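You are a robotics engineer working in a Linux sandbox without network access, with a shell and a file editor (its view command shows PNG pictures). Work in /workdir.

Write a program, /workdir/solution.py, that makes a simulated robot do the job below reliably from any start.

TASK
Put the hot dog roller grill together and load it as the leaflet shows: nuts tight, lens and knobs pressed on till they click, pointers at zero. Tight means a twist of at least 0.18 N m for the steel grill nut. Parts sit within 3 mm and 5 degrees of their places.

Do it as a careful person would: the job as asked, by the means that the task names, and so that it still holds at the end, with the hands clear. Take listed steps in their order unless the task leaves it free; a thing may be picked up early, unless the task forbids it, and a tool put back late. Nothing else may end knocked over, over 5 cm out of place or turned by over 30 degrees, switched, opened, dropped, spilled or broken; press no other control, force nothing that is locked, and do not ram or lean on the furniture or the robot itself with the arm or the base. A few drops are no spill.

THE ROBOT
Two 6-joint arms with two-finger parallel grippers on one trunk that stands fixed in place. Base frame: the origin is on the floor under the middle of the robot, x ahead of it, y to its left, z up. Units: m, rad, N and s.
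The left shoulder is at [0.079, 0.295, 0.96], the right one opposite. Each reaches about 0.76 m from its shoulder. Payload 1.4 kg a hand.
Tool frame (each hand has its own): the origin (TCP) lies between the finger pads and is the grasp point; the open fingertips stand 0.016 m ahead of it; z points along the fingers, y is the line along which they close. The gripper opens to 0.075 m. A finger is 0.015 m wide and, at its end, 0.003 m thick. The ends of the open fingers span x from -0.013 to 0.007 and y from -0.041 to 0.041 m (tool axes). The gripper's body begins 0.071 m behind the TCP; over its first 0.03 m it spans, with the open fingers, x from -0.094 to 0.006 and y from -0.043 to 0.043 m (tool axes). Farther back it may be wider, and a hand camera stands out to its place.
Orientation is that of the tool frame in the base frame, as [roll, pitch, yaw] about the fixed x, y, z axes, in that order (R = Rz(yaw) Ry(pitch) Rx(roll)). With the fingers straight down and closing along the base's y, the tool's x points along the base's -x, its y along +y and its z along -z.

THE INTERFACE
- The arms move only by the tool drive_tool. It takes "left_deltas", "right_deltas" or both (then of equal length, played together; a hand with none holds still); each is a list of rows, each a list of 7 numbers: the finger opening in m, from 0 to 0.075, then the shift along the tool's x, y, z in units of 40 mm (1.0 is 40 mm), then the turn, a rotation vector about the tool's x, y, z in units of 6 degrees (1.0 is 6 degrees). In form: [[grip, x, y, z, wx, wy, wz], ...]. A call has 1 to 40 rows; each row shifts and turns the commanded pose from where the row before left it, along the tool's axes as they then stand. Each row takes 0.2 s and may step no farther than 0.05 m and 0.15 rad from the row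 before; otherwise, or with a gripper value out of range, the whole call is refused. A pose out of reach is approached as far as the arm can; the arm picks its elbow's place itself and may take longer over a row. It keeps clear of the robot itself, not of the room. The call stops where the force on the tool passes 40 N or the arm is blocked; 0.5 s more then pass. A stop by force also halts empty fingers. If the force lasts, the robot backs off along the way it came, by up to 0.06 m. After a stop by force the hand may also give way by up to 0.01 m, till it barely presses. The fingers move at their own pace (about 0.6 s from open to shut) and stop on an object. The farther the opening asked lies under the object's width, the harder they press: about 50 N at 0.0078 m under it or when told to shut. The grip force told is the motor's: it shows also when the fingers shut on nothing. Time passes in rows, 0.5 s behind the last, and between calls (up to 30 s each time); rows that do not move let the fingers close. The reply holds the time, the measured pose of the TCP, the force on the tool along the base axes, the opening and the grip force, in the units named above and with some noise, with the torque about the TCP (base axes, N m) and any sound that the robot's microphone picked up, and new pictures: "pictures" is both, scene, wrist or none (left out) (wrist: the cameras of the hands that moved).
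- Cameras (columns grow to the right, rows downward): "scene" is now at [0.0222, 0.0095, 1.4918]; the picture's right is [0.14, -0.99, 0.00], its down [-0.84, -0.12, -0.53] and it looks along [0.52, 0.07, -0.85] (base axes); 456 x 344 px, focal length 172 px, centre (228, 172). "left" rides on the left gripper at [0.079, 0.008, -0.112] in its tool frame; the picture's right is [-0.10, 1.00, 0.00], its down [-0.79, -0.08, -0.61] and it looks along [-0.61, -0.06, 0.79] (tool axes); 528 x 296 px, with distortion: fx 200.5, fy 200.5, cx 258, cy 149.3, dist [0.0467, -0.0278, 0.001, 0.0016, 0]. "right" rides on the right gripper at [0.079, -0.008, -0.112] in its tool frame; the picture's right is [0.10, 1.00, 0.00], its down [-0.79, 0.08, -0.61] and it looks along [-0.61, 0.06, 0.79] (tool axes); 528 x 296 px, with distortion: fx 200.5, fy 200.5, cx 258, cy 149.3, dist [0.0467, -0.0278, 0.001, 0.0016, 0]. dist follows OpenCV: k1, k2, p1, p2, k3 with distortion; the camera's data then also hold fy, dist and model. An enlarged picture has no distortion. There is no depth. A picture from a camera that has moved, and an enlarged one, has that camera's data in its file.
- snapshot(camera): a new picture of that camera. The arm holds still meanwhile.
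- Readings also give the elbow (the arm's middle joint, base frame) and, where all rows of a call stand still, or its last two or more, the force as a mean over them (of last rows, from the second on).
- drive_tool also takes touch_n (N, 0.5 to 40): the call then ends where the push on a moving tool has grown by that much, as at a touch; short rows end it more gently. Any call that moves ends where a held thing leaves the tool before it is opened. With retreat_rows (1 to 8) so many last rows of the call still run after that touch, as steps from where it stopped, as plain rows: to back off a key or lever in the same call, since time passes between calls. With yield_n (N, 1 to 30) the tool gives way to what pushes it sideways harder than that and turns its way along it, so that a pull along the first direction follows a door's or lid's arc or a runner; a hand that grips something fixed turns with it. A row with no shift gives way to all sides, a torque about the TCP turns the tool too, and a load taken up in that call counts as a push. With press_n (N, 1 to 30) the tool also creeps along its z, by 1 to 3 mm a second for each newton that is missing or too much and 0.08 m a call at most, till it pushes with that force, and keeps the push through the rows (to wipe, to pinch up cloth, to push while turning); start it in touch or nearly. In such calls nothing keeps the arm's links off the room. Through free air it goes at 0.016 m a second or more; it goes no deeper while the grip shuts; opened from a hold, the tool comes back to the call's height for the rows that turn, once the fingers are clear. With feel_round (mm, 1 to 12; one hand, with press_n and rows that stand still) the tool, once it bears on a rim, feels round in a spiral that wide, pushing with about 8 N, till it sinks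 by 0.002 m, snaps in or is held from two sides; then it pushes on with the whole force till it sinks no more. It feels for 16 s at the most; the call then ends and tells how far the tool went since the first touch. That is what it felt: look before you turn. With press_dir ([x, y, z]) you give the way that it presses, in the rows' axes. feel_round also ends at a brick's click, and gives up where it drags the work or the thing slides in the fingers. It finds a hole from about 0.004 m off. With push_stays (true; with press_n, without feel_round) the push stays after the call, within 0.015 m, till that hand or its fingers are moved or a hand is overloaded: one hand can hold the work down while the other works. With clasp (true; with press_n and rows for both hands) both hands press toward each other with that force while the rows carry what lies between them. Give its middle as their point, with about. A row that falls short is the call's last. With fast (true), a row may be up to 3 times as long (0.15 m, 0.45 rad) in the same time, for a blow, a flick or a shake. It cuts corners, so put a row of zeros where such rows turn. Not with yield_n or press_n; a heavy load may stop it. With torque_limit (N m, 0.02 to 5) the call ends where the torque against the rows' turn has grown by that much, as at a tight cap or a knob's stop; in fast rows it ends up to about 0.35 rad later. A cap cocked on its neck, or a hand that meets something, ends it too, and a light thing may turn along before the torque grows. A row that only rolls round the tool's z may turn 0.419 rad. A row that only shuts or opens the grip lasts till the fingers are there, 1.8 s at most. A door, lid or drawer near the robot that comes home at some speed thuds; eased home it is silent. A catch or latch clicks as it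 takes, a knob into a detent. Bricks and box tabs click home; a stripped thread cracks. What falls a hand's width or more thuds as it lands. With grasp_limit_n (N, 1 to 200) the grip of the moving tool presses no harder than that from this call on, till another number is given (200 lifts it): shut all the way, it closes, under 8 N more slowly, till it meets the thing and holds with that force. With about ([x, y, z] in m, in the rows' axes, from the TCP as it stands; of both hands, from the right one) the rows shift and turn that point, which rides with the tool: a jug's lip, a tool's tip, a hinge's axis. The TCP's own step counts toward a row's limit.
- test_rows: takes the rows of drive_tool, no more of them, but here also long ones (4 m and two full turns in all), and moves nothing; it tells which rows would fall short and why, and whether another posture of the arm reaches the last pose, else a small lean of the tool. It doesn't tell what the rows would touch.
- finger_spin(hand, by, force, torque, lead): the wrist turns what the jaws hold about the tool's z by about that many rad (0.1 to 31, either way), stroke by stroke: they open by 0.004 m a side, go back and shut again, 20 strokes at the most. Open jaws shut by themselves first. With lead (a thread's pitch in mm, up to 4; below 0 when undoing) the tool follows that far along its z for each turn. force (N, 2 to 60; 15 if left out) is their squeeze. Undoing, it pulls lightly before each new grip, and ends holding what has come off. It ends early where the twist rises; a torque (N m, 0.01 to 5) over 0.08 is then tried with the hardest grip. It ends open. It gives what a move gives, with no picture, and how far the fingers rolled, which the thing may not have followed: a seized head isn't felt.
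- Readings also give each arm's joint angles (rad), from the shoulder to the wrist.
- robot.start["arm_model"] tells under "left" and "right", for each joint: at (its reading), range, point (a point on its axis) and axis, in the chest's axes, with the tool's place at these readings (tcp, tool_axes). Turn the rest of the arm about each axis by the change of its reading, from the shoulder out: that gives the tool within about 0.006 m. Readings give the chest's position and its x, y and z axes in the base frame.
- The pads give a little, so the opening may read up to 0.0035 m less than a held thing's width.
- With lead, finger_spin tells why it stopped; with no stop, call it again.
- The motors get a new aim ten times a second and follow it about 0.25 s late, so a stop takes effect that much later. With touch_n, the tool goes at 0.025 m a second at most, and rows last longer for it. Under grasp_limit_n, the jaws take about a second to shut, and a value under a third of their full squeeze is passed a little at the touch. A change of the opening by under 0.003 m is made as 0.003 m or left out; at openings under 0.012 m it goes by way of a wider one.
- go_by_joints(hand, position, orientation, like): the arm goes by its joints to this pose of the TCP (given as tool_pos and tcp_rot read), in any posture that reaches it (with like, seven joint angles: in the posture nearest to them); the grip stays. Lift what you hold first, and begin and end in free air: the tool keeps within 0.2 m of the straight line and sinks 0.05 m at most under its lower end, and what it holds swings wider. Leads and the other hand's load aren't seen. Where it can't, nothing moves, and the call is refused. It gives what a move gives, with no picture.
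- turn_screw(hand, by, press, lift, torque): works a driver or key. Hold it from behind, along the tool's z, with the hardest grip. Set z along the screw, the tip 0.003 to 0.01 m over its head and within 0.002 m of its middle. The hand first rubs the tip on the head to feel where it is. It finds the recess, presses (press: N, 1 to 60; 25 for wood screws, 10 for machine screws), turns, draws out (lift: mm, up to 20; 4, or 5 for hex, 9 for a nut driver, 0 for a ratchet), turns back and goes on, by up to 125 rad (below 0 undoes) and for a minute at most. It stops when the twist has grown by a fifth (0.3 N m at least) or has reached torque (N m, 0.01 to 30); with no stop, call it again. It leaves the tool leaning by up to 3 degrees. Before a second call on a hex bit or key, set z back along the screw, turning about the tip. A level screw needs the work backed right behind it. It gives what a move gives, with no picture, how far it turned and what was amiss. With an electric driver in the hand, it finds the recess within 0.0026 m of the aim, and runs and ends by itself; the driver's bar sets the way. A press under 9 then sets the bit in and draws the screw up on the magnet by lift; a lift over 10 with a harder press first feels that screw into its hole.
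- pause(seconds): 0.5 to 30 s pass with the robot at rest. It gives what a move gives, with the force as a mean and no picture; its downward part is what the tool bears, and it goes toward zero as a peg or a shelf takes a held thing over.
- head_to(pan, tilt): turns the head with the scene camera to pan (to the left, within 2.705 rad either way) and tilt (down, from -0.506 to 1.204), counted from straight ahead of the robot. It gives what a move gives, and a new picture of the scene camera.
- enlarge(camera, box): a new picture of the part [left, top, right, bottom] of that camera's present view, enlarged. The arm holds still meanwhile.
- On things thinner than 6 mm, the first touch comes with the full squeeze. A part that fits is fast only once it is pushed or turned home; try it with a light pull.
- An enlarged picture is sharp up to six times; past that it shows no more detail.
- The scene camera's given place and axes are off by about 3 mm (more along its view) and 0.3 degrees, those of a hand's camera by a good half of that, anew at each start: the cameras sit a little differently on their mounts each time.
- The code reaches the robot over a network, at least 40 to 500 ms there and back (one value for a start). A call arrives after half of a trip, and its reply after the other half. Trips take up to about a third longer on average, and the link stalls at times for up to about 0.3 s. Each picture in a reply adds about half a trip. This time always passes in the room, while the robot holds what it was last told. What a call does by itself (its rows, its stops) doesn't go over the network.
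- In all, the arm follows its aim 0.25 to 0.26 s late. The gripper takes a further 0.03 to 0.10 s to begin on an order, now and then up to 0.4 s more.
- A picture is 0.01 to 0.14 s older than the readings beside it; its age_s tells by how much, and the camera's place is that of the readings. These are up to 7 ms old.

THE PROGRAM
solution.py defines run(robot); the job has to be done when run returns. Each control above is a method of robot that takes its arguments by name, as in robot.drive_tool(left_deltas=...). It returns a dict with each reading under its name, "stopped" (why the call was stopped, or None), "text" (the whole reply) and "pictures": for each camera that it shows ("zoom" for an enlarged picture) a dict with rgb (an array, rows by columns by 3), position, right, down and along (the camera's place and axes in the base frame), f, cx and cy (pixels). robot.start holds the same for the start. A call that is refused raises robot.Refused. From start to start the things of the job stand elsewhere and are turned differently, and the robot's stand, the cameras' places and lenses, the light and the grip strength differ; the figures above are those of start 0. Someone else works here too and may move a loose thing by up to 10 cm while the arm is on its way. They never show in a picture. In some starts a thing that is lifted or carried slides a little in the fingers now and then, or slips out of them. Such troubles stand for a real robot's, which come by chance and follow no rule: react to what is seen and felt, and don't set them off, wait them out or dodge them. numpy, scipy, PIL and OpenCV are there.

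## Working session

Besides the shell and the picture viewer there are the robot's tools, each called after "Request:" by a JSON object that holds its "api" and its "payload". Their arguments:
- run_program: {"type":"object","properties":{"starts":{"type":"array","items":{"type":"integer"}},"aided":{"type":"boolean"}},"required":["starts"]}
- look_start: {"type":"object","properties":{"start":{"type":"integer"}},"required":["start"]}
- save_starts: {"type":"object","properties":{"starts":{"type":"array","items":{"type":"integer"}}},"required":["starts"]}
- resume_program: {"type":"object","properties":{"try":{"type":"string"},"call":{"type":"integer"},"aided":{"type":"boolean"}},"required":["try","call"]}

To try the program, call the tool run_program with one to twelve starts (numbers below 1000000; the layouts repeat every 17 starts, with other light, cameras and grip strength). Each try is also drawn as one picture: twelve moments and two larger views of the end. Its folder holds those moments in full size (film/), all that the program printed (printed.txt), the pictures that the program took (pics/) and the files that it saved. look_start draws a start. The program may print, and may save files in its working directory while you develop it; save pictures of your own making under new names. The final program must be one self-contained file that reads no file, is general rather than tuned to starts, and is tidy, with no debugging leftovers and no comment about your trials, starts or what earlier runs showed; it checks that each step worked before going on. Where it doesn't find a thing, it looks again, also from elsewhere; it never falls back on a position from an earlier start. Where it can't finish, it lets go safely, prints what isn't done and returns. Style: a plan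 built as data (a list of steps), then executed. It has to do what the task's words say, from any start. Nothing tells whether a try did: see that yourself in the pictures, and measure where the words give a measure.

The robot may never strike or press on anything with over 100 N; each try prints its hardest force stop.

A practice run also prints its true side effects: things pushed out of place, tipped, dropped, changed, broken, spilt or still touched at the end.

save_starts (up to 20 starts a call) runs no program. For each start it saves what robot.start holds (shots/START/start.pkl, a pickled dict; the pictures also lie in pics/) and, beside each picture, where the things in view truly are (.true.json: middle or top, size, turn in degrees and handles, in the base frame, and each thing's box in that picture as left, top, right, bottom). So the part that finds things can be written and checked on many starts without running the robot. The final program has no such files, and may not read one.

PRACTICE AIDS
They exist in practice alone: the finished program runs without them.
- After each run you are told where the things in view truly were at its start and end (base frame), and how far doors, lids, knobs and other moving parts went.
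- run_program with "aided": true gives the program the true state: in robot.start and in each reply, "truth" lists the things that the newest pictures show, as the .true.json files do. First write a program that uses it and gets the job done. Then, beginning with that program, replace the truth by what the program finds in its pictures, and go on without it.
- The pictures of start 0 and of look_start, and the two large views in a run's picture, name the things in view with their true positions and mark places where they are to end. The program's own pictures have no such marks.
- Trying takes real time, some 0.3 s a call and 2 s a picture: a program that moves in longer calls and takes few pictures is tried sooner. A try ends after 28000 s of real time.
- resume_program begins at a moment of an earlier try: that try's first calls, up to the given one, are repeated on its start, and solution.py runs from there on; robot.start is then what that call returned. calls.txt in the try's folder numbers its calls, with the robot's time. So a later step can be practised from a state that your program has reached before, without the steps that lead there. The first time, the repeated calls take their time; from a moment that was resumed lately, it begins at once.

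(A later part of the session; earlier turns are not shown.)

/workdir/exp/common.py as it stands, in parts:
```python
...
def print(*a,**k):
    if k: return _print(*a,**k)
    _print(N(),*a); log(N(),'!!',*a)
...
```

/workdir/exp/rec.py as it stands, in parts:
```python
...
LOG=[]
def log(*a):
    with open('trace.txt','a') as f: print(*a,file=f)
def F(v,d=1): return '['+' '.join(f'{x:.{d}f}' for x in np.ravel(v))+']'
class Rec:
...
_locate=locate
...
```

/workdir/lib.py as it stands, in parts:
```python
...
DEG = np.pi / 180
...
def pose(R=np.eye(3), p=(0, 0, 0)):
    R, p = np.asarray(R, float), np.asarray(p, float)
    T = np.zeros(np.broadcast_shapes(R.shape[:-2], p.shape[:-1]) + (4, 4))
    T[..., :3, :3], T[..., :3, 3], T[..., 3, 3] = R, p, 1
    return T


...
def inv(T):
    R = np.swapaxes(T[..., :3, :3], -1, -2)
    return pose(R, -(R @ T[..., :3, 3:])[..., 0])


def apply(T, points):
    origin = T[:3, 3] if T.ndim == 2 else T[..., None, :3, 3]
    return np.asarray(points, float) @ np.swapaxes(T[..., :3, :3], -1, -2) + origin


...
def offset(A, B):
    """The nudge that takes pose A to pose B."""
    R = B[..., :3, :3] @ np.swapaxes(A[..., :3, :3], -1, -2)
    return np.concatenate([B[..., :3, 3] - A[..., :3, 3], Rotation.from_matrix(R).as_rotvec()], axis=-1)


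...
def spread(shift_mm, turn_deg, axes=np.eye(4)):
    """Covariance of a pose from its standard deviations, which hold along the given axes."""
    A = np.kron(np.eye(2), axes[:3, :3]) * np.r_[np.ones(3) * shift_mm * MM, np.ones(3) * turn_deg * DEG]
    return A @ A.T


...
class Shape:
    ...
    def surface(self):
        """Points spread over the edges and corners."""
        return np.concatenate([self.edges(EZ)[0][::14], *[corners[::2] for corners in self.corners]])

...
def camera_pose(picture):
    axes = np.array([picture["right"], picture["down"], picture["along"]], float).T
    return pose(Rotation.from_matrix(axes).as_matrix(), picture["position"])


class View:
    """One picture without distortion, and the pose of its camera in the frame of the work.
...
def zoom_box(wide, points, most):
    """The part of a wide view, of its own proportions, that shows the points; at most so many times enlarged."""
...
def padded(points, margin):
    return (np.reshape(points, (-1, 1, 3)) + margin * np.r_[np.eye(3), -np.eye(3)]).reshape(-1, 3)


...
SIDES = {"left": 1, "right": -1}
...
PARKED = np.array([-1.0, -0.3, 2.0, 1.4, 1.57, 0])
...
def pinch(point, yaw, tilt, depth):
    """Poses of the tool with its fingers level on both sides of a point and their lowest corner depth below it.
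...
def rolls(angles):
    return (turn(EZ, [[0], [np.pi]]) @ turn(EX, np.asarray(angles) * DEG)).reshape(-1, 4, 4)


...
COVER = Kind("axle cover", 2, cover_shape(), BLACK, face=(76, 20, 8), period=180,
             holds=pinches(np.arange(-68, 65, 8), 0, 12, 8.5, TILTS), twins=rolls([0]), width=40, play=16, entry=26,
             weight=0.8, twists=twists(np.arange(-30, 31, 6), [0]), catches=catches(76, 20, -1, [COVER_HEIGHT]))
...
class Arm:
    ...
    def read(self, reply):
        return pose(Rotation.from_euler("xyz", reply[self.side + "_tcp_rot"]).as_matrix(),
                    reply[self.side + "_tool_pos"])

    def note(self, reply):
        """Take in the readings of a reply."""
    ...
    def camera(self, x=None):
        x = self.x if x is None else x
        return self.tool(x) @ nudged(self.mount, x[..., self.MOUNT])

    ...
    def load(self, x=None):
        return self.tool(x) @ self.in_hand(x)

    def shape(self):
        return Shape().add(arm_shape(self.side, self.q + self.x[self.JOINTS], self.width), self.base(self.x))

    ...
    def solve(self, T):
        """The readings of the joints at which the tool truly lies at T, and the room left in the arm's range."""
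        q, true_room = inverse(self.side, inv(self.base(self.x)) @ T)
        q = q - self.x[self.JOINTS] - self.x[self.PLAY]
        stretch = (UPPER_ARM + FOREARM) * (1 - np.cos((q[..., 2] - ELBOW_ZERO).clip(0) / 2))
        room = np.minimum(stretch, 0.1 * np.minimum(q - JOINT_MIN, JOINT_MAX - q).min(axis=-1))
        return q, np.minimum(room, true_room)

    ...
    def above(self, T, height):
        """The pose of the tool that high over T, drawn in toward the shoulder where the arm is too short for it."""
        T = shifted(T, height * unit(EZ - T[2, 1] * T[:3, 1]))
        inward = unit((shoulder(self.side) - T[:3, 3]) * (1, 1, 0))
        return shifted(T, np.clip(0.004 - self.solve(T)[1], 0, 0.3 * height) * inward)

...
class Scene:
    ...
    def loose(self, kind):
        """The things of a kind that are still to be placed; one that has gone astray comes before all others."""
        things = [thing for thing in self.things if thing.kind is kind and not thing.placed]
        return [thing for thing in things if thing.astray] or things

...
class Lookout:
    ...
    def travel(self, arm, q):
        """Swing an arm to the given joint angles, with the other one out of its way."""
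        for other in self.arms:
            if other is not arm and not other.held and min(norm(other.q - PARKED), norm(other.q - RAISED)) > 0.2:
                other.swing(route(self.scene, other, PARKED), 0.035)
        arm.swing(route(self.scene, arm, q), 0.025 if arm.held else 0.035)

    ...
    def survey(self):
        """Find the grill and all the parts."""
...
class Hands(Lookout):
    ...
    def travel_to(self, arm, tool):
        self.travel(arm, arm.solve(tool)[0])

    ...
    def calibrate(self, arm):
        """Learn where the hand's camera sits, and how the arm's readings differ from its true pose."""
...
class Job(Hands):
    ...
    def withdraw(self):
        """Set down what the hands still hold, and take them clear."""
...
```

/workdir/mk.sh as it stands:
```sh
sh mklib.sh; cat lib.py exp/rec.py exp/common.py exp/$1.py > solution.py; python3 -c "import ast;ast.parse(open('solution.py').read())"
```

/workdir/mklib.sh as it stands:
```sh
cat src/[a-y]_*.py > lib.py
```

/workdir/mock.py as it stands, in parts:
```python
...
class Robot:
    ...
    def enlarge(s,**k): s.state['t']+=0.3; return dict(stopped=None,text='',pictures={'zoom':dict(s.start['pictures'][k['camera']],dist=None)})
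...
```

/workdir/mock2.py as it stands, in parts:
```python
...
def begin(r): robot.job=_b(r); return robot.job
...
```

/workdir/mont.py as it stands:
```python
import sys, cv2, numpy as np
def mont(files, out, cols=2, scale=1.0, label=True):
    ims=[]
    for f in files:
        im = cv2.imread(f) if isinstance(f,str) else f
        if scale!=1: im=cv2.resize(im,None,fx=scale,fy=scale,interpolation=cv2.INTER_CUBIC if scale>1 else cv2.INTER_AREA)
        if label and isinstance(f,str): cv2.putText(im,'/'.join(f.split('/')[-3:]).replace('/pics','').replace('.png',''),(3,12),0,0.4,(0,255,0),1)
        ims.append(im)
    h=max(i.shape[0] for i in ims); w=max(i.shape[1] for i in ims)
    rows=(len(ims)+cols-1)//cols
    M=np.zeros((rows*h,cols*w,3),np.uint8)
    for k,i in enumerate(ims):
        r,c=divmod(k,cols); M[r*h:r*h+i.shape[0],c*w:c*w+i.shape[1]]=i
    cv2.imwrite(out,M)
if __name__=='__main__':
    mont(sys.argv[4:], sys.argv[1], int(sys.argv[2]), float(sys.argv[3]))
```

```bash
cd /workdir && cat > t1.py <<'EOF'
import pickle,sys,glob,re,numpy as np
sys.path.insert(0,'.')
from lib import *
np.set_printoptions(precision=1,suppress=True,linewidth=200)
U=np.array([1e3]*3+[57.3]*3); rows=[]
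for run in sorted(glob.glob('runs/01[6-9]_start*')+glob.glob('runs/02*_start*')):
    try: f=open(run+'/log.pkl','rb'); tr=open(run+'/trace.txt').read()
    except: continue
    see={}
    for m in re.finditer(r'#(\d+) SEE (\w) (\w+) (\w+) share (\S+) n \d+ off \[(.*?)\].*tool \[(.*?)\]',tr): see.setdefault(int(m[1]),[]).append((m[3],m[4],np.array(m[7].split(),float)))
    last=None; mount={}
    while True:
        try: n,name,k,d=pickle.load(f)
        except EOFError: break
        rd=lambda r,s:pose(Rotation.from_euler("xyz", r[s + "_tcp_rot"]).as_matrix(), r[s + "_tool_pos"])
        if name=='start':
            try:
                for s in SIDES: mount[s]=inv(rd(d,s))@camera_pose(d['pictures'][s])
            except KeyError: break
        if 'left_joint angles' in d: last=d
        if name=='enlarge' and k['camera'] in SIDES:
            s=k['camera']; T=camera_pose(d['pictures']['zoom'])@inv(mount[s]); o=offset(rd(last,s),T)*U
            rows.append((np.degrees(last[s+'_joint angles']),o,run[5:],n,s,see.get(n,[])))
q3=np.array([r[0][3] for r in rows]); m=np.array([np.hypot(r[1][0],r[1][2]) for r in rows])
for a,b in ((0,30),(30,35),(35,38),(38,41),(41,44),(44,47),(47,50),(50,55),(55,60),(60,80),(80,140)):
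    k=(q3>=a)&(q3<b)
    if k.any(): print(a,b,k.sum(),np.percentile(m[k],[50,80,95,100]))
for r in sorted(rows,key=lambda r:r[0][3]):
    if r[0][3]<45: print(r[2],r[3],r[4][0],r[0][[1,3,4]],r[1][[0,2]],[(a,b,c[[0,2]]) for a,b,c in r[5]][:1])
EOF
python3 t1.py | sed 's/array//' | head -80
```

```text
0 30 13 [1.4 2.6 5.  8.2]
30 35 16 [0.5 1.7 2.4 3.1]
35 38 36 [ 1.   1.4  6.6 16. ]
38 41 35 [0.8 1.3 3.3 4.7]
41 44 59 [0.6 1.  1.8 4.8]
44 47 53 [0.7 1.2 1.5 1.9]
47 50 48 [0.9 1.4 1.8 2.6]
50 55 144 [0.7 1.  1.6 2.8]
55 60 148 [0.5 0.9 1.4 2.8]
60 80 549 [0.5 0.8 1.3 2.5]
80 140 695 [0.4 0.8 1.2 2.2]
017_start7 204 r [60.8 20.1 82.4] [-0. -2.] [('pan', 'ok', ([0., 0.]))]
017_start6 844 r [66.3 25.  67.8] [ 0.5 -1.3] [('grill', 'ok', ([-0.8, -1.6]))]
021_start38 337 l [65.6 26.4 66.1] [-0.1 -0.1] [('grill', 'ok', ([-0.1, -0.5]))]
020_start29 317 l [63.4 26.6 74.6] [-0.1 -0.2] [('grill', 'ok', ([-0.1, -0.1]))]
020_start20 449 r [64.  26.7 72. ] [-0.5 -0.1] [('grill', 'ok', ([ 0.2, -0.5]))]
019_start17 272 l [79.4 26.8 31. ] [0.1 0.1] [('cover', 'ok', ([ 0. , -0.1]))]
019_start17 274 l [67.3 26.9 49.2] [-0.   2.9] [('cover', 'ok', ([0., 0.]))]
017_start6 1021 r [65.6 27.3 66.8] [ 0.5 -0.5] [('grill', 'ok', ([-0.5, -1.4]))]
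017_start6 1135 r [65.2 27.6 66.7] [-0.7 -2.9] [('grill', 'ok', ([-1.6, -3.3]))]
019_start24 359 l [64.1 27.9 69.3] [-0.3  0.2] [('grill', 'ok', ([0.5, 0.6]))]
021_start38 428 r [63.6 28.7 70.1] [ 1.4 -0.3] [('grill', 'ok', ([ 0.1, -0.6]))]
017_start6 1078 r [64.3 29.1 66.3] [ 1.4 -0. ] [('grill', 'ok', ([1. , 0.4]))]
019_start17 420 r [63.1 29.2 65.3] [-4.1 -7. ] [('grill', 'FAIL', ([0., 0.]))]
019_start24 332 l [66.  30.3 48.4] [-0.3  0.2] [('grill', 'ok', ([0.5, 0.8]))]
021_start34 290 l [78.2 30.3 29.7] [ 0.1 -0.4] [('cover', 'ok', ([0., 0.]))]
019_start24 278 l [65.1 31.  49. ] [0.2 1.5] [('cover', 'ok', ([0., 0.]))]
019_start17 288 l [64.6 31.9 45.9] [-0.2  0.2] [('cover', 'ok', ([-0.,  0.]))]
019_start19 507 l [60.7 31.9 80.3] [-1.1 -1.9] [('grill', 'FAIL', ([0., 0.]))]
016_start10 71 l [61.4 32.6 65.4] [-0.1 -0.2] [('nut', 'ok', ([ 0., -0.]))]
019_start24 294 l [63.9 32.8 47.4] [0.1 0.3] [('cover', 'ok', ([0., 0.]))]
020_start25 215 l [75.  32.9 51.6] [ 0.4 -0.1] [('cover', 'ok', ([0., 0.]))]
020_start25 209 l [72.1 33.4 53.1] [ 0.7 -0.5] [('cover', 'ok', ([0.1, 1. ]))]
019_start17 264 l [74.1 33.5 29. ] [-0.7 -3. ] [('cover', 'ok', ([-1.7, -3.6]))]
020_start25 259 l [64.5 33.5 49.7] [-0.7 -1.5] [('cover', 'ok', ([-0., -0.]))]
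021_start34 281 l [74.1 33.8 28.6] [-0.1  0.1] [('cover', 'ok', ([0.8, 3.1]))]
017_start6 291 l [65.1 34.  49.9] [-0.4  0. ] [('cover', 'ok', ([-0.,  0.]))]
017_start6 625 l [61.7 34.1 64.5] [-0.4 -0.5] [('grill', 'ok', ([-0.5, -1. ]))]
021_start34 439 r [60.9 34.1 62.8] [-0.2  1.7] [('grill', 'ok', ([-1.5, -0.4]))]
019_start24 281 l [65.2 34.7 45.2] [-0.4 -0.7] [('cover', 'ok', ([-0.,  0.]))]
019_start17 304 l [64.8 35.  42.5] [0.1 0.9] [('grill', 'ok', ([0.4, 1.3]))]
019_start24 319 l [64.8 35.  45.5] [-0.3 -0.5] [('cover', 'ok', ([-0.,  0.]))]
019_start19 579 l [59.2 35.1 79.3] [ 0.2 -0.1] [('grill', 'FAIL', ([0., 0.]))]
019_start24 265 l [62.5 35.1 46.3] [ 0.8 -0.4] [('cover', 'ok', ([0., 0.]))]
021_start34 666 r [66.3 35.3 39.7] [-1.   0.9] [('wiener', 'ok', ([0., 0.]))]
017_start6 336 l [61.3 35.5 63.6] [-0.3  0.2] [('grill', 'ok', ([-0.1, -0.2]))]
017_start6 616 l [61.4 35.5 63.6] [-0.6  0.4] [('grill', 'ok', ([-0.1, -0.4]))]
019_start17 277 l [65.3 35.5 43.2] [-1.   0.5] [('cover', 'ok', ([-0.,  0.]))]
019_start24 316 l [62.6 35.5 45.6] [-0.2 -0.2] [('cover', 'ok', ([0., 0.]))]
020_start25 394 r [60.4 35.5 64.6] [-1.   0.2] [('grill', 'ok', ([0.6, 0.1]))]
021_start38 237 l [71.4 35.6 54.5] [1.9 0. ] [('cover', 'ok', ([1.2, 2.7]))]
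017_start7 164 r [63.9 35.8 86.6] [-1.5 -0.3] [('pan', 'ok', ([0., 0.]))]
019_start17 329 l [60.1 35.8 63.6] [-0.4  0.4] [('grill', 'ok', ([0.2, 0.1]))]
021_start38 243 l [73.7 35.8 52.9] [-0.5  0.2] [('cover', 'ok', ([ 0., -0.]))]
017_start6 489 l [60.9 35.9 63.6] [-0.1  0.5] [('grill', 'ok', ([-0.2, -0. ]))]
021_start38 282 l [72.9 36.  44. ] [-0.4 -0.5] [('cover', 'ok', ([ 0., -0.]))]
017_start6 288 l [62.4 36.1 49.3] [-0.9  1.1] [('cover', 'ok', ([-0., -0.]))]
017_start7 159 r [63.7 36.1 85.6] [-1.2  0.3] [('pan', 'ok', ([0., 0.]))]
017_start6 306 l [64.4 36.3 48.1] [-0.2  0.6] [('grill', 'ok', ([ 0.9, -0.2]))]
021_start34 292 l [62.7 36.3 44.1] [0.2 0.6] [('cover', 'ok', ([-0.,  0.]))]
021_start38 635 r [65.6 36.3 44.9] [ 1.5 -0.3] [('wiener', 'ok', ([0., 0.]))]
020_start29 615 r [58.4 36.5 55.4] [-1.2 -0.1] [('guard', 'ok', ([-0., -0.]))]
021_start37 557 l [72.5 36.7 20.8] [ -7.6 -12.2] [('cover', 'FAIL', ([0., 0.]))]
021_start37 517 l [72.7 36.8 20.9] [-2.7 -3. ] [('cover', 'FAIL', ([0., 0.]))]
021_start38 275 l [70.4 37.2 44.7] [0.4 0.3] [('cover', 'ok', ([0.5, 1.7]))]
019_start24 299 l [63.3 37.3 43.6] [-0.4 -1.3] [('cover', 'ok', ([-0.,  0.]))]
021_start37 549 l [72.  37.3 21. ] [-0.6  0.7] [('cover', 'FAIL', ([0., 0.]))]
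021_start37 533 l [71.9 37.7 20.5] [ -7.6 -14.1] [('cover', 'FAIL', ([0., 0.]))]
019_start19 269 r [60.6 37.8 38.3] [-0.2 -0.2] [('grill', 'ok', ([ 0.1, -0.8]))]
021_start34 295 l [63.8 37.8 41.8] [-0.1  0.2] [('cover', 'ok', ([-0.,  0.]))]
021_start37 541 l [72.  37.8 21.2] [-0.5 -1.1] [('cover', 'FAIL', ([0., 0.]))]
019_start24 268 l [63.3 37.9 43.4] [0.2 0.1] [('cover', 'ok', ([-0.,  0.]))]
021_start38 24 r [67.9 37.9 67.8] [ 1.7 -0.2] [('pan', 'ok', ([1.5, 1.4]))]
020_start25 305 l [58.6 38.  68.3] [ 0.3 -0.3] [('grill', 'ok', ([0.4, 0.7]))]
020_start29 55 r [63.7 38.  50.1] [-1.1  0.1] [('pan', 'ok', ([ 0., -0.]))]
021_start37 525 l [72.3 38.  20.6] [-0.1  1. ] [('cover', 'FAIL', ([0., 0.]))]
019_start19 271 r [61.4 38.1 38.2] [-0.3  0.2] [('grill', 'ok', ([0.1, 0.3]))]
021_start34 341 l [58.9 38.1 62.3] [-0.6 -0.2] [('grill', 'ok', ([-0.1, -0.7]))]
020_start20 237 l [74.3 38.2 18.9] [-0.3  0.6] [('cover', 'ok', ([ 0.1, -0.1]))]
020_start20 354 l [59.2 38.2 56.6] [-0.2  0.3] [('grill', 'ok', ([-0.4, -0.1]))]
```

```bash
cd /workdir && python3 mont.py v/a.png 3 0.5 runs/021_start37/o_0{497,509,517,525,533,541,549,557}_cover.jpg runs/020_start20/o_0229_cover.jpg; grep -E "^#(22[6-9]|23[0-9]) " runs/020_start20/trace.txt | cut -c1-190; grep -E "SEE l" runs/021_start37/trace.txt | tail -32 | cut -c1-30,100-190
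```

```text
#226  swing l q [-57 -16 114 79 90 0] miss [-2.6 -4.4 1.1 -0.6 -0.1 0.0] t 400
#227 << sight axle cover [45.7 324.3 -0.1] yaw 82.6
#227 >> pick axle cover left cost 6.3 hold [-44 0 20] tilt 45 lean 0 [202.6 383.2 0.2] yaw 166.7
#228  swing l q [-7 70 42 18 80 -9] miss [1.1 -1.4 1.6 -0.2 -0.4 -0.3] t 407
#229 SEE l cover ok share 0.77 n 189 off [9.4 5.0 6.4 0.2 -1.2 -0.1] sd [0.30 0.09 0.13 0.23 0.09 0.07] tool [-3.3 -1.5 -5.6 -0.2 0.9 -0.1] 0.4s
#230   mv l way [10 2 -18] miss [-0.0 0.7 -3.1 -0.2 0.1 -0.1] lead [0 0 0] F [-4.0 -0.8 -0.4] M [0.02 -0.03 0.01] w 71.6
#231   mv l way [-0 1 -23] miss [-1.3 0.6 -3.8 -0.2 0.5 -0.1] lead [-0 0 -2] F [2.1 0.2 0.1] M [0.00 0.02 0.00] w 71.6
#232   mv l way [-1 1 -4] miss [0.2 -0.1 1.8 0.5 0.1 0.3] lead [-1 1 -5] F [-3.6 -0.4 1.0] M [-0.01 -0.05 0.04] w 71.6
#233   mv l way [0 -0 2] miss [-0.1 -1.0 2.8 -0.0 -0.1 -0.1] lead [-1 1 -4] F [-1.3 0.8 -0.4] M [0.01 0.00 -0.04] w 71.6
#234   mv l way [-0 -1 3] miss [0.4 -0.8 2.2 0.1 -0.2 0.0] lead [-1 0 -2] F [2.8 -0.4 -0.8] M [-0.05 -0.01 -0.02] w 71.6
#235  jaws l 0.0 -> 38.9 f 50 moved [-3.0 -0.0 -2.1 -0.1 0.9 0.1] F [1.0 0.4 1.0]
#236   mv l way [0 0 35] miss [2.3 0.0 9.6 -0.0 -0.7 0.0] lead [0 0 0] F [-2.5 1.1 -0.5] M [-0.04 -0.01 -0.02] w 38.9
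#237 SEE l cover ok share 0.80 n 238 off [5.7 -0.9 -1.9 0.3 0.2 -0.2] sd [0.28 0.08 0.07 0.09 0.04 0.07] tool [0.1 -0.1 -0.1 0.0 -0.0 -0.0] 0.4s
#238  swing l q [30 30 93 10 111 24] miss [3.5 -4.1 4.7 -0.5 -1.4 -0.0] t 425
#239 SEE l cover ok share 0.74 n 104 off [-0.6 -0.0 -0.0 0.0 0.2 0.0] sd [0.63 0.09 0.17 0.09 0.12 0.07] tool [-0.0 0.0 0.0 -0.0 -0.0 0.0] 0.3s
#239 SEE l grill ok share 0.71 n 212 off [-0.2 3.6 -2.0 0.3 0.2 0.4] sd [0.50 0.17 0.26 0.10 0.11 0.09] tool [0.5 -2.5 1.3 -0.3 -0.2 -0.4] 0.3s
#413 SEE l roller ok share 0.7.31 0.12] tool [-0.0 0.0 -0.0 -0.0 0.0 -0.0] 0.3s
#415 SEE l roller ok share 0.6.10] tool [-0.0 -0.0 -0.0 0.0 0.0 -0.0] 0.4s
#415 SEE l grill ok share 0.578 0.05] tool [0.5 1.2 0.2 -0.1 0.2 0.2] 0.6s
#418 SEE l roller ok share 0.78 0.09] tool [-0.0 -0.0 -0.0 0.0 0.0 -0.0] 0.4s
#418 SEE l grill ok share 0.57 0.05] tool [0.4 0.2 0.2 -0.1 0.0 0.0] 0.6s
#430 SEE l grill ok share 0.550.05] tool [0.3 -0.0 0.2 -0.1 0.0 -0.1] 0.8s
#433 SEE l roller ok share 0.5 0.10] tool [1.4 -0.5 0.7 -0.2 -0.3 -0.0] 0.3s
#439 SEE l roller ok share 0.7.20 0.10] tool [-0.0 -0.0 -0.0 -0.0 0.0 -0.0] 0.3s
#441 SEE l roller ok share 0.60.09] tool [-0.0 -0.0 -0.0 0.0 0.0 -0.0] 0.3s
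#441 SEE l grill ok share 0.620.08] tool [0.2 1.1 -1.1 0.2 0.1 -0.0] 0.4s
#445 SEE l roller ok share 0.7 0.08] tool [-0.0 -0.0 -0.0 0.0 0.0 -0.0] 0.3s
#445 SEE l grill ok share 0.610.07] tool [0.0 0.7 -0.1 -0.0 0.2 0.1] 0.4s
#452 SEE l roller ok share 0.7 0.08] tool [-0.0 0.0 0.0 -0.0 0.0 0.0] 0.3s
#452 SEE l grill ok share 0.62.07] tool [0.2 -0.4 0.8 -0.1 -0.0 -0.0] 0.4s
#455 SEE l roller ok share 0.7.07] tool [0.0 0.0 0.0 -0.0 0.0 0.0] 0.3s
#455 SEE l grill ok share 0.63 0.06] tool [-1.0 0.6 -1.0 0.1 0.3 0.0] 0.4s
#469 SEE l grill ok share 0.65.05] tool [0.9 0.1 0.4 -0.1 -0.1 -0.0] 0.7s
#472 SEE l cover ok share 0.88.07] tool [-1.3 -0.8 0.2 -0.2 0.3 -0.2] 0.4s
#477 SEE l cover ok share 0.773 0.10] tool [-0.0 -0.0 0.1 -0.0 -0.0 0.0] 0.4s
#479 SEE l cover ok share 0.780.09] tool [0.0 0.0 0.0 0.0 0.0 -0.0] 0.3s
#479 SEE l grill ok share 0.7519] tool [0.7 -1.2 0.3 -0.2 -0.2 -0.0] 0.1s
#482 SEE l cover ok share 0.80 0.08] tool [0.0 0.0 -0.0 0.0 0.0 -0.0] 0.3s
#482 SEE l grill ok share 0.78.18] tool [0.5 -0.2 0.6 -0.1 -0.1 0.0] 0.1s
#494 SEE l grill ok share 0.760.14] tool [-0.4 0.4 -0.9 0.1 0.1 0.0] 0.1s
#497 SEE l cover ok share 0.810.11] tool [-4.2 -0.7 -7.6 -0.2 1.1 0.1] 0.4s
#509 SEE l cover FAIL share 0. 0.15] tool [0.0 0.0 0.0 0.0 0.0 0.0] 0.4s
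#517 SEE l cover FAIL share 0. 0.24] tool [0.0 0.0 0.0 0.0 0.0 0.0] 0.4s
#525 SEE l cover FAIL share 0. 0.13] tool [0.0 0.0 0.0 0.0 0.0 0.0] 0.4s
#533 SEE l cover FAIL share 0. 0.18] tool [0.0 0.0 0.0 0.0 0.0 0.0] 0.4s
#541 SEE l cover FAIL share 0. 0.17] tool [0.0 0.0 0.0 0.0 0.0 0.0] 0.4s
#549 SEE l cover FAIL share 0. 0.18] tool [0.0 0.0 0.0 0.0 0.0 0.0] 0.4s
#557 SEE l cover FAIL share 0. 0.24] tool [0.0 0.0 0.0 0.0 0.0 0.0] 0.4s
```

View /workdir/v/a.png

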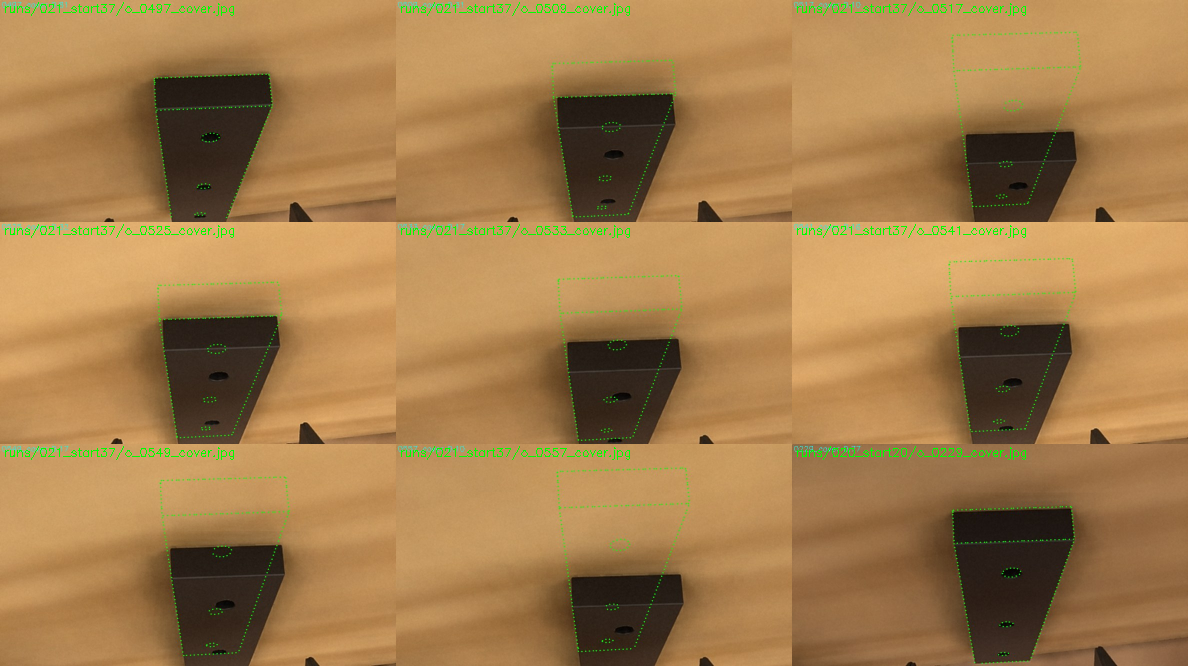

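```bash
cd /workdir && cat > exp/e14.py <<'EOF'
def run(robot):
    robot=Rec(robot); job=begin(robot); job.survey(); sc=job.scene; arm=job.arms[0]; job.calibrate(arm)
    thing=max(sc.loose(COVER),key=lambda t:t.T[0,3]); arm.opening=0.072
    for x,tl,h in ((-44,45,0.045),(-68,45,0.06),(-44,45,0.075)):
        tools=thing.T@rolls([0])@pinch((x,0,12),0,tl,8.5); tool=tools[arm.solve(tools)[1].argmax()]
        job.travel(arm,PARKED); job.travel_to(arm,arm.above(tool,h)); print('POSE',x,tl,F(arm.q/DEG,0))
        for i in range(9):
            arm.wide.camera=arm.camera(); box=zoom_box(arm.wide,padded(apply(thing.T,COVER.shape.surface()),0.025),4)
            p=robot.enlarge(camera='left',box=box)['pictures']['zoom']; o=offset(arm.reading,camera_pose(p)@inv(arm.mount))*U
            if i%3==0: vs=[]
            vs.append((View(p,arm.camera()),o,p['age_s']))
            if i%3==2:
                for v,o,age in vs:
                    fit=_locate(COVER.shape,thing.T,spread((15,4,15),(1,3,1)),[v],samples=3000)
                    print(i,f'share {fit.share:.2f}',F(offset(thing.T,fit.T)*U),'reading',F(o),age)
                for k in range(4): arm.note(robot.pause(seconds=0.5+0.03*k)); print('   pause',f'{LOG[0].t:.2f}',F(np.degrees(arm.joints)[[1,3,4]]),F(arm.force))
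    job.withdraw()
EOF
sh mk.sh e14
```

```text
(no output)
```

Request:
{"api": "run_program", "payload": {"starts": [37]}}

```text
start 37: the program ran to its end; ended at 176 s after 93 calls; force stops 0; side effects: none; picture: runs/022_start37/film.png
truly, at the start (base frame, m): roller grill middle [0.569, -0.035, 0.795], turned -90.0 degrees; black drip pan middle [0.753, -0.339, 0.748], turned 167.0 degrees; grill roller middle [0.474, 0.353, 0.76], turned -2.0 degrees; grill roller middle [0.472, 0.303, 0.76], turned -2.0 degrees; grill roller middle [0.47, 0.253, 0.76], turned -2.0 degrees; grill roller middle [0.469, 0.203, 0.76], turned -2.0 degrees; grill roller middle [0.467, 0.152, 0.76], turned -2.0 degrees; axle cover middle [0.649, 0.364, 0.746], turned 173.0 degrees; axle cover middle [0.773, 0.347, 0.746], turned 77.0 degrees; splash guard middle [0.482, -0.463, 0.782], turned 1.0 degrees; smoked wiener middle [0.475, -0.217, 0.756], turned 2.0 degrees; smoked wiener middle [0.476, -0.267, 0.756], turned 2.0 degrees; smoked wiener middle [0.478, -0.32, 0.756], turned 2.0 degrees; smoked wiener middle [0.48, -0.367, 0.756], turned 2.0 degrees; steel grill nut middle [0.4, 0.088, 0.749], turned -24.0 degrees; grill knob middle [0.43, 0.03, 0.751], turned -86.0 degrees
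truly, at the end (base frame, m): roller grill middle [0.569, -0.035, 0.795], turned -90.0 degrees; black drip pan middle [0.753, -0.339, 0.748], turned 167.0 degrees; grill roller middle [0.474, 0.353, 0.76], turned -2.0 degrees; grill roller middle [0.472, 0.303, 0.76], turned -2.0 degrees; grill roller middle [0.47, 0.253, 0.76], turned -2.0 degrees; grill roller middle [0.469, 0.203, 0.76], turned -2.0 degrees; grill roller middle [0.467, 0.152, 0.76], turned -2.0 degrees; axle cover middle [0.649, 0.364, 0.746], turned 173.0 degrees; axle cover middle [0.773, 0.347, 0.746], turned 77.0 degrees; splash guard middle [0.482, -0.463, 0.782], turned 1.0 degrees; smoked wiener middle [0.475, -0.217, 0.756], turned 2.0 degrees; smoked wiener middle [0.476, -0.267, 0.756], turned 2.0 degrees; smoked wiener middle [0.478, -0.32, 0.756], turned 2.0 degrees; smoked wiener middle [0.48, -0.367, 0.756], turned 2.0 degrees; steel grill nut middle [0.4, 0.088, 0.749], turned -24.0 degrees; grill knob middle [0.43, 0.03, 0.751], turned -86.0 degrees
pause 112.40 [59.6 59.8 12.9] [-1.3 -0.6 0.7]
#54    pause 113.90 [59.6 59.8 12.9] [-1.0 -0.7 1.0]
#57 5 share 0.81 [3.0 3.7 1.3 -0.7 -0.2 -0.3] reading [0.1 0.7 0.1 -0.1 -0.1 0.2] 0.025
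#57 5 share 0.89 [3.1 3.9 1.4 0.5 -0.3 -0.2] reading [0.1 0.7 0.1 -0.1 -0.1 0.2] 0.051
#57 5 share 0.81 [3.0 3.8 1.3 -0.7 -0.1 -0.3] reading [0.1 0.7 0.1 -0.1 -0.1 0.2] 0.053
#58    pause 118.00 [59.6 59.7 12.9] [-1.4 -1.1 -0.2]
#59    pause 119.30 [59.6 59.7 12.9] [-1.5 -0.8 0.2]
#60    pause 120.80 [59.6 59.7 12.9] [-0.8 0.2 0.7]
#61    pause 122.30 [59.6 59.7 12.9] [-1.0 0.1 -0.2]
#64 8 share 0.89 [3.1 3.9 1.3 0.4 -0.3 -0.2] reading [0.2 0.4 0.1 -0.1 -0.0 0.1] 0.037
#64 8 share 0.90 [3.1 3.9 1.3 0.4 -0.3 -0.2] reading [0.2 0.3 0.1 -0.1 -0.0 0.1] 0.026
#64 8 share 0.89 [3.0 4.0 1.3 0.5 -0.3 -0.2] reading [0.3 0.3 0.1 -0.1 -0.0 0.1] 0.038
#65    pause 126.40 [59.6 59.7 12.9] [-1.0 -0.1 0.6]
#66    pause 127.80 [59.6 59.7 12.9] [-0.6 -0.1 0.7]
#67    pause 129.40 [59.6 59.7 12.9] [-0.7 0.2 0.7]
#68    pause 130.90 [59.6 59.7 12.9] [-0.5 -0.6 0.3]
#70 POSE -44 45 [-8 67 43 23 75 -14]
#73 2 share 0.80 [1.6 3.8 -3.1 0.4 0.1 -0.2] reading [2.9 1.0 5.0 0.0 -0.7 0.1] 0.054
#73 2 share 0.81 [1.5 3.8 -3.2 0.3 0.1 -0.2] reading [3.0 1.0 5.1 0.0 -0.7 0.1] 0.033
#73 2 share 0.79 [1.5 3.8 -3.3 0.3 0.1 -0.2] reading [3.0 1.0 5.1 0.0 -0.8 0.1] 0.035
#74    pause 146.50 [67.1 42.1 23.0] [-2.3 0.1 -0.5]
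#75    pause 147.90 [67.1 42.1 23.0] [-1.8 0.6 -0.2]
#76    pause 149.30 [67.1 42.1 23.0] [-2.6 -0.5 -1.2]
#77    pause 150.80 [67.1 42.0 23.0] [-2.4 -1.4 -0.2]
#80 5 share 0.81 [5.8 4.2 2.2 0.4 -0.6 -0.3] reading [0.1 0.6 -0.0 -0.0 -0.0 0.2] 0.049
#80 5 share 0.82 [5.7 4.2 2.1 0.4 -0.6 -0.3] reading [0.1 0.6 0.1 -0.0 -0.0 0.2] 0.025
#80 5 share 0.81 [5.7 4.2 2.0 0.4 -0.6 -0.3] reading [0.2 0.7 0.1 -0.0 -0.0 0.2] 0.04
#81    pause 155.00 [67.2 42.0 23.0] [-0.3 0.4 0.3]
#82    pause 156.40 [67.2 41.9 23.0] [-1.6 0.0 0.6]
#83    pause 158.00 [67.2 41.9 23.0] [-1.4 -0.3 -0.2]
#84    pause 159.40 [67.2 41.9 23.0] [-1.6 -1.2 -0.5]
#87 8 share 0.84 [5.8 4.7 1.9 0.5 -0.6 -0.2] reading [0.1 0.6 0.2 -0.1 -0.0 0.1] 0.044
#87 8 share 0.86 [5.7 4.7 1.9 0.5 -0.6 -0.2] reading [0.1 0.6 0.2 -0.1 -0.0 0.1] 0.029
#87 8 share 0.86 [5.7 4.7 1.8 0.5 -0.6 -0.2] reading [0.1 0.6 0.2 -0.1 -0.0 0.1] 0.025
#88    pause 163.60 [67.2 41.8 23.0] [-2.4 0.4 0.4]
#89    pause 165.00 [67.2 41.8 23.0] [-1.1 -0.9 -0.6]
#90    pause 166.40 [67.2 41.8 23.0] [-1.5 0.2 0.7]
#91    pause 168.00 [67.2 41.8 23.0] [-1.7 -0.7 0.1]
```

```bash
cd /workdir && head -30 runs/022_start37/printed.txt; grep swing runs/022_start37/trace.txt
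```

```text
#24 POSE -44 45 [-8 69 45 18 75 -14]
#27 2 share 0.91 [2.9 3.9 -2.0 0.4 0.2 -0.3] reading [1.8 0.4 3.2 -0.0 -0.6 0.2] 0.039
#27 2 share 0.91 [2.9 3.9 -2.1 0.4 0.2 -0.3] reading [1.9 0.4 3.2 -0.0 -0.6 0.2] 0.052
#27 2 share 0.91 [2.9 3.9 -2.1 0.4 0.2 -0.3] reading [1.9 0.4 3.2 -0.0 -0.6 0.2] 0.037
#28    pause 72.80 [68.8 45.0 18.2] [-0.9 0.2 0.2]
#29    pause 74.10 [68.8 45.0 18.2] [-1.7 -0.1 0.3]
#30    pause 75.80 [68.8 44.9 18.2] [0.0 -1.1 -0.8]
#31    pause 77.40 [68.8 44.9 18.2] [-1.0 -0.9 0.0]
#34 5 share 0.90 [5.5 4.3 1.6 0.4 -0.3 -0.3] reading [-0.0 0.3 -0.1 -0.1 -0.0 0.2] 0.03
#34 5 share 0.86 [5.5 4.3 1.5 0.4 -0.3 -0.3] reading [-0.0 0.3 -0.1 -0.1 -0.0 0.2] 0.056
#34 5 share 0.90 [5.4 4.3 1.5 0.5 -0.3 -0.3] reading [-0.0 0.3 -0.1 -0.1 -0.0 0.2] 0.028
#35    pause 81.40 [68.8 44.9 18.2] [-1.9 0.0 -0.5]
#36    pause 82.90 [68.8 44.9 18.2] [-0.7 -1.2 -0.5]
#37    pause 84.30 [68.8 44.9 18.2] [-1.2 0.4 -0.1]
#38    pause 85.80 [68.8 44.9 18.2] [-0.6 -0.3 0.2]
#41 8 share 0.90 [5.4 4.4 1.6 0.5 -0.3 -0.2] reading [-0.0 0.3 -0.1 -0.1 -0.1 0.2] 0.029
#41 8 share 0.90 [5.4 4.4 1.6 0.5 -0.3 -0.2] reading [-0.0 0.3 -0.1 -0.1 -0.1 0.1] 0.024
#41 8 share 0.89 [5.4 4.4 1.6 0.4 -0.3 -0.2] reading [0.1 0.2 0.1 -0.1 -0.1 0.2] 0.043
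#42    pause 89.80 [68.8 44.8 18.2] [-0.8 0.4 0.5]
#43    pause 91.20 [68.8 44.8 18.2] [-0.9 -0.2 0.1]
#44    pause 92.70 [68.9 44.8 18.2] [-0.4 -0.8 -0.5]
#45    pause 94.20 [68.9 44.8 18.2] [-0.9 0.4 0.9]
#47 POSE -68 45 [-9 60 60 13 75 -15]
#50 2 share 0.88 [3.2 3.6 1.4 0.4 -0.3 -0.3] reading [0.1 0.6 0.2 -0.0 -0.1 0.3] 0.04
#50 2 share 0.90 [3.2 3.6 1.4 0.4 -0.3 -0.3] reading [0.1 0.6 0.2 -0.0 -0.1 0.3] 0.036
#50 2 share 0.90 [3.1 3.6 1.4 0.4 -0.3 -0.3] reading [0.1 0.6 0.2 -0.0 -0.1 0.3] 0.055
#51    pause 109.50 [59.6 59.8 12.9] [-1.1 0.0 -0.6]
#52    pause 110.90 [59.6 59.8 12.9] [-1.0 -0.9 -0.2]
#53    pause 112.40 [59.6 59.8 12.9] [-1.3 -0.6 0.7]
#54    pause 113.90 [59.6 59.8 12.9] [-1.0 -0.7 1.0]
#1  swing l q [-57 -17 114 80 90 -0] miss [-0.6 -0.7 -0.4 0.1 -0.2 0.6] t 3
#2  swing r q [-57 -17 114 80 90 0] miss [-1.2 1.2 -0.1 0.2 -0.0 0.0] t 7
#15  swing l q [34 43 43 68 90 0] miss [0.5 -1.1 -2.6 0.2 0.3 -0.2] t 44
#19  swing l q [41 23 104 9 94 -53] miss [-0.8 -0.9 2.5 -0.1 -0.6 -0.2] t 51
#21  swing l q [31 38 69 43 89 58] miss [0.1 -0.4 -1.6 0.1 0.4 0.4] t 56
#23  swing l q [-57 -17 114 80 90 0] miss [-2.0 -1.3 -0.2 0.1 -0.0 0.2] t 63
#24  swing l q [-8 69 45 18 75 -14] miss [3.1 -1.5 2.5 -0.2 -0.7 -0.3] t 69
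#46  swing l q [-57 -17 114 80 90 -1] miss [-0.5 -1.9 0.7 0.1 0.1 0.8] t 100
#47  swing l q [-9 60 60 13 75 -15] miss [3.1 -0.4 0.5 -0.2 -0.3 -0.2] t 106
#69  swing l q [-57 -17 115 80 90 -1] miss [-1.6 -0.7 0.9 -0.1 0.4 0.7] t 136
#70  swing l q [-8 67 43 23 75 -14] miss [5.8 -0.8 8.3 -0.0 -1.2 -0.3] t 142
#92  swing l q [-57 -17 115 80 90 -0] miss [-1.9 -1.5 0.9 -0.0 0.3 0.5] t 174
#93  swing r q [-57 -17 115 80 90 -0] miss [0.5 0.2 0.8 0.0 -0.1 0.1] t 176
```

```bash
cd /workdir && cat > exp/e14.py <<'EOF'
def run(robot):
    robot=Rec(robot); job=begin(robot); job.survey(); sc=job.scene; arm=job.arms[0]; job.calibrate(arm)
    thing=max(sc.loose(COVER),key=lambda t:t.T[0,3]); arm.opening=0.072
    for q in ((-7,72,38,21,81,-9),(-7,73,33,25,81,-9),(-7,70.5,41,20,81,-9)):
        job.travel(arm,PARKED); job.travel(arm,np.radians(q)); log('POSE',F(arm.q/DEG,0))
        for i in range(5):
            for j in range(2):
                arm.wide.camera=arm.camera(); box=zoom_box(arm.wide,padded(apply(thing.T,COVER.shape.surface()),0.025),4)
                p=robot.enlarge(camera='left',box=box)['pictures']['zoom']; o=offset(arm.reading,camera_pose(p)@inv(arm.mount))*U
                fit=_locate(COVER.shape,thing.T,spread((15,4,15),(1,3,1)),[View(p,arm.camera())],samples=3000)
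                log(i,f'share {fit.share:.2f}',F(offset(thing.T,fit.T)*U),'reading',F(o),p['age_s'])
            for k in range(2): arm.note(robot.pause(seconds=0.5+0.03*k)); log('   pause',f'{LOG[0].t:.2f}',F(np.degrees(arm.joints)[[1,3,4]]),F(arm.force))
    job.withdraw()
EOF
sh mk.sh e14
```

```text
(no output)
```

Request:
{"api": "run_program", "payload": {"starts": [37]}}

```text
start 37: the program ran to its end; ended at 170 s after 90 calls; force stops 0; side effects: none; picture: runs/023_start37/film.png
truly, at the start (base frame, m): roller grill middle [0.569, -0.035, 0.795], turned -90.0 degrees; black drip pan middle [0.753, -0.339, 0.748], turned 167.0 degrees; grill roller middle [0.474, 0.353, 0.76], turned -2.0 degrees; grill roller middle [0.472, 0.303, 0.76], turned -2.0 degrees; grill roller middle [0.47, 0.253, 0.76], turned -2.0 degrees; grill roller middle [0.469, 0.203, 0.76], turned -2.0 degrees; grill roller middle [0.467, 0.152, 0.76], turned -2.0 degrees; axle cover middle [0.649, 0.364, 0.746], turned 173.0 degrees; axle cover middle [0.773, 0.347, 0.746], turned 77.0 degrees; splash guard middle [0.482, -0.463, 0.782], turned 1.0 degrees; smoked wiener middle [0.475, -0.217, 0.756], turned 2.0 degrees; smoked wiener middle [0.476, -0.267, 0.756], turned 2.0 degrees; smoked wiener middle [0.478, -0.32, 0.756], turned 2.0 degrees; smoked wiener middle [0.48, -0.367, 0.756], turned 2.0 degrees; steel grill nut middle [0.4, 0.088, 0.749], turned -24.0 degrees; grill knob middle [0.43, 0.03, 0.751], turned -86.0 degrees
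truly, at the end (base frame, m): roller grill middle [0.569, -0.035, 0.795], turned -90.0 degrees; black drip pan middle [0.753, -0.339, 0.748], turned 167.0 degrees; grill roller middle [0.474, 0.353, 0.76], turned -2.0 degrees; grill roller middle [0.472, 0.303, 0.76], turned -2.0 degrees; grill roller middle [0.47, 0.253, 0.76], turned -2.0 degrees; grill roller middle [0.469, 0.203, 0.76], turned -2.0 degrees; grill roller middle [0.467, 0.152, 0.76], turned -2.0 degrees; axle cover middle [0.649, 0.364, 0.746], turned 173.0 degrees; axle cover middle [0.773, 0.347, 0.746], turned 77.0 degrees; splash guard middle [0.482, -0.463, 0.782], turned 1.0 degrees; smoked wiener middle [0.475, -0.217, 0.756], turned 2.0 degrees; smoked wiener middle [0.476, -0.267, 0.756], turned 2.0 degrees; smoked wiener middle [0.478, -0.32, 0.756], turned 2.0 degrees; smoked wiener middle [0.48, -0.367, 0.756], turned 2.0 degrees; steel grill nut middle [0.4, 0.088, 0.749], turned -24.0 degrees; grill knob middle [0.43, 0.03, 0.751], turned -86.0 degrees
```

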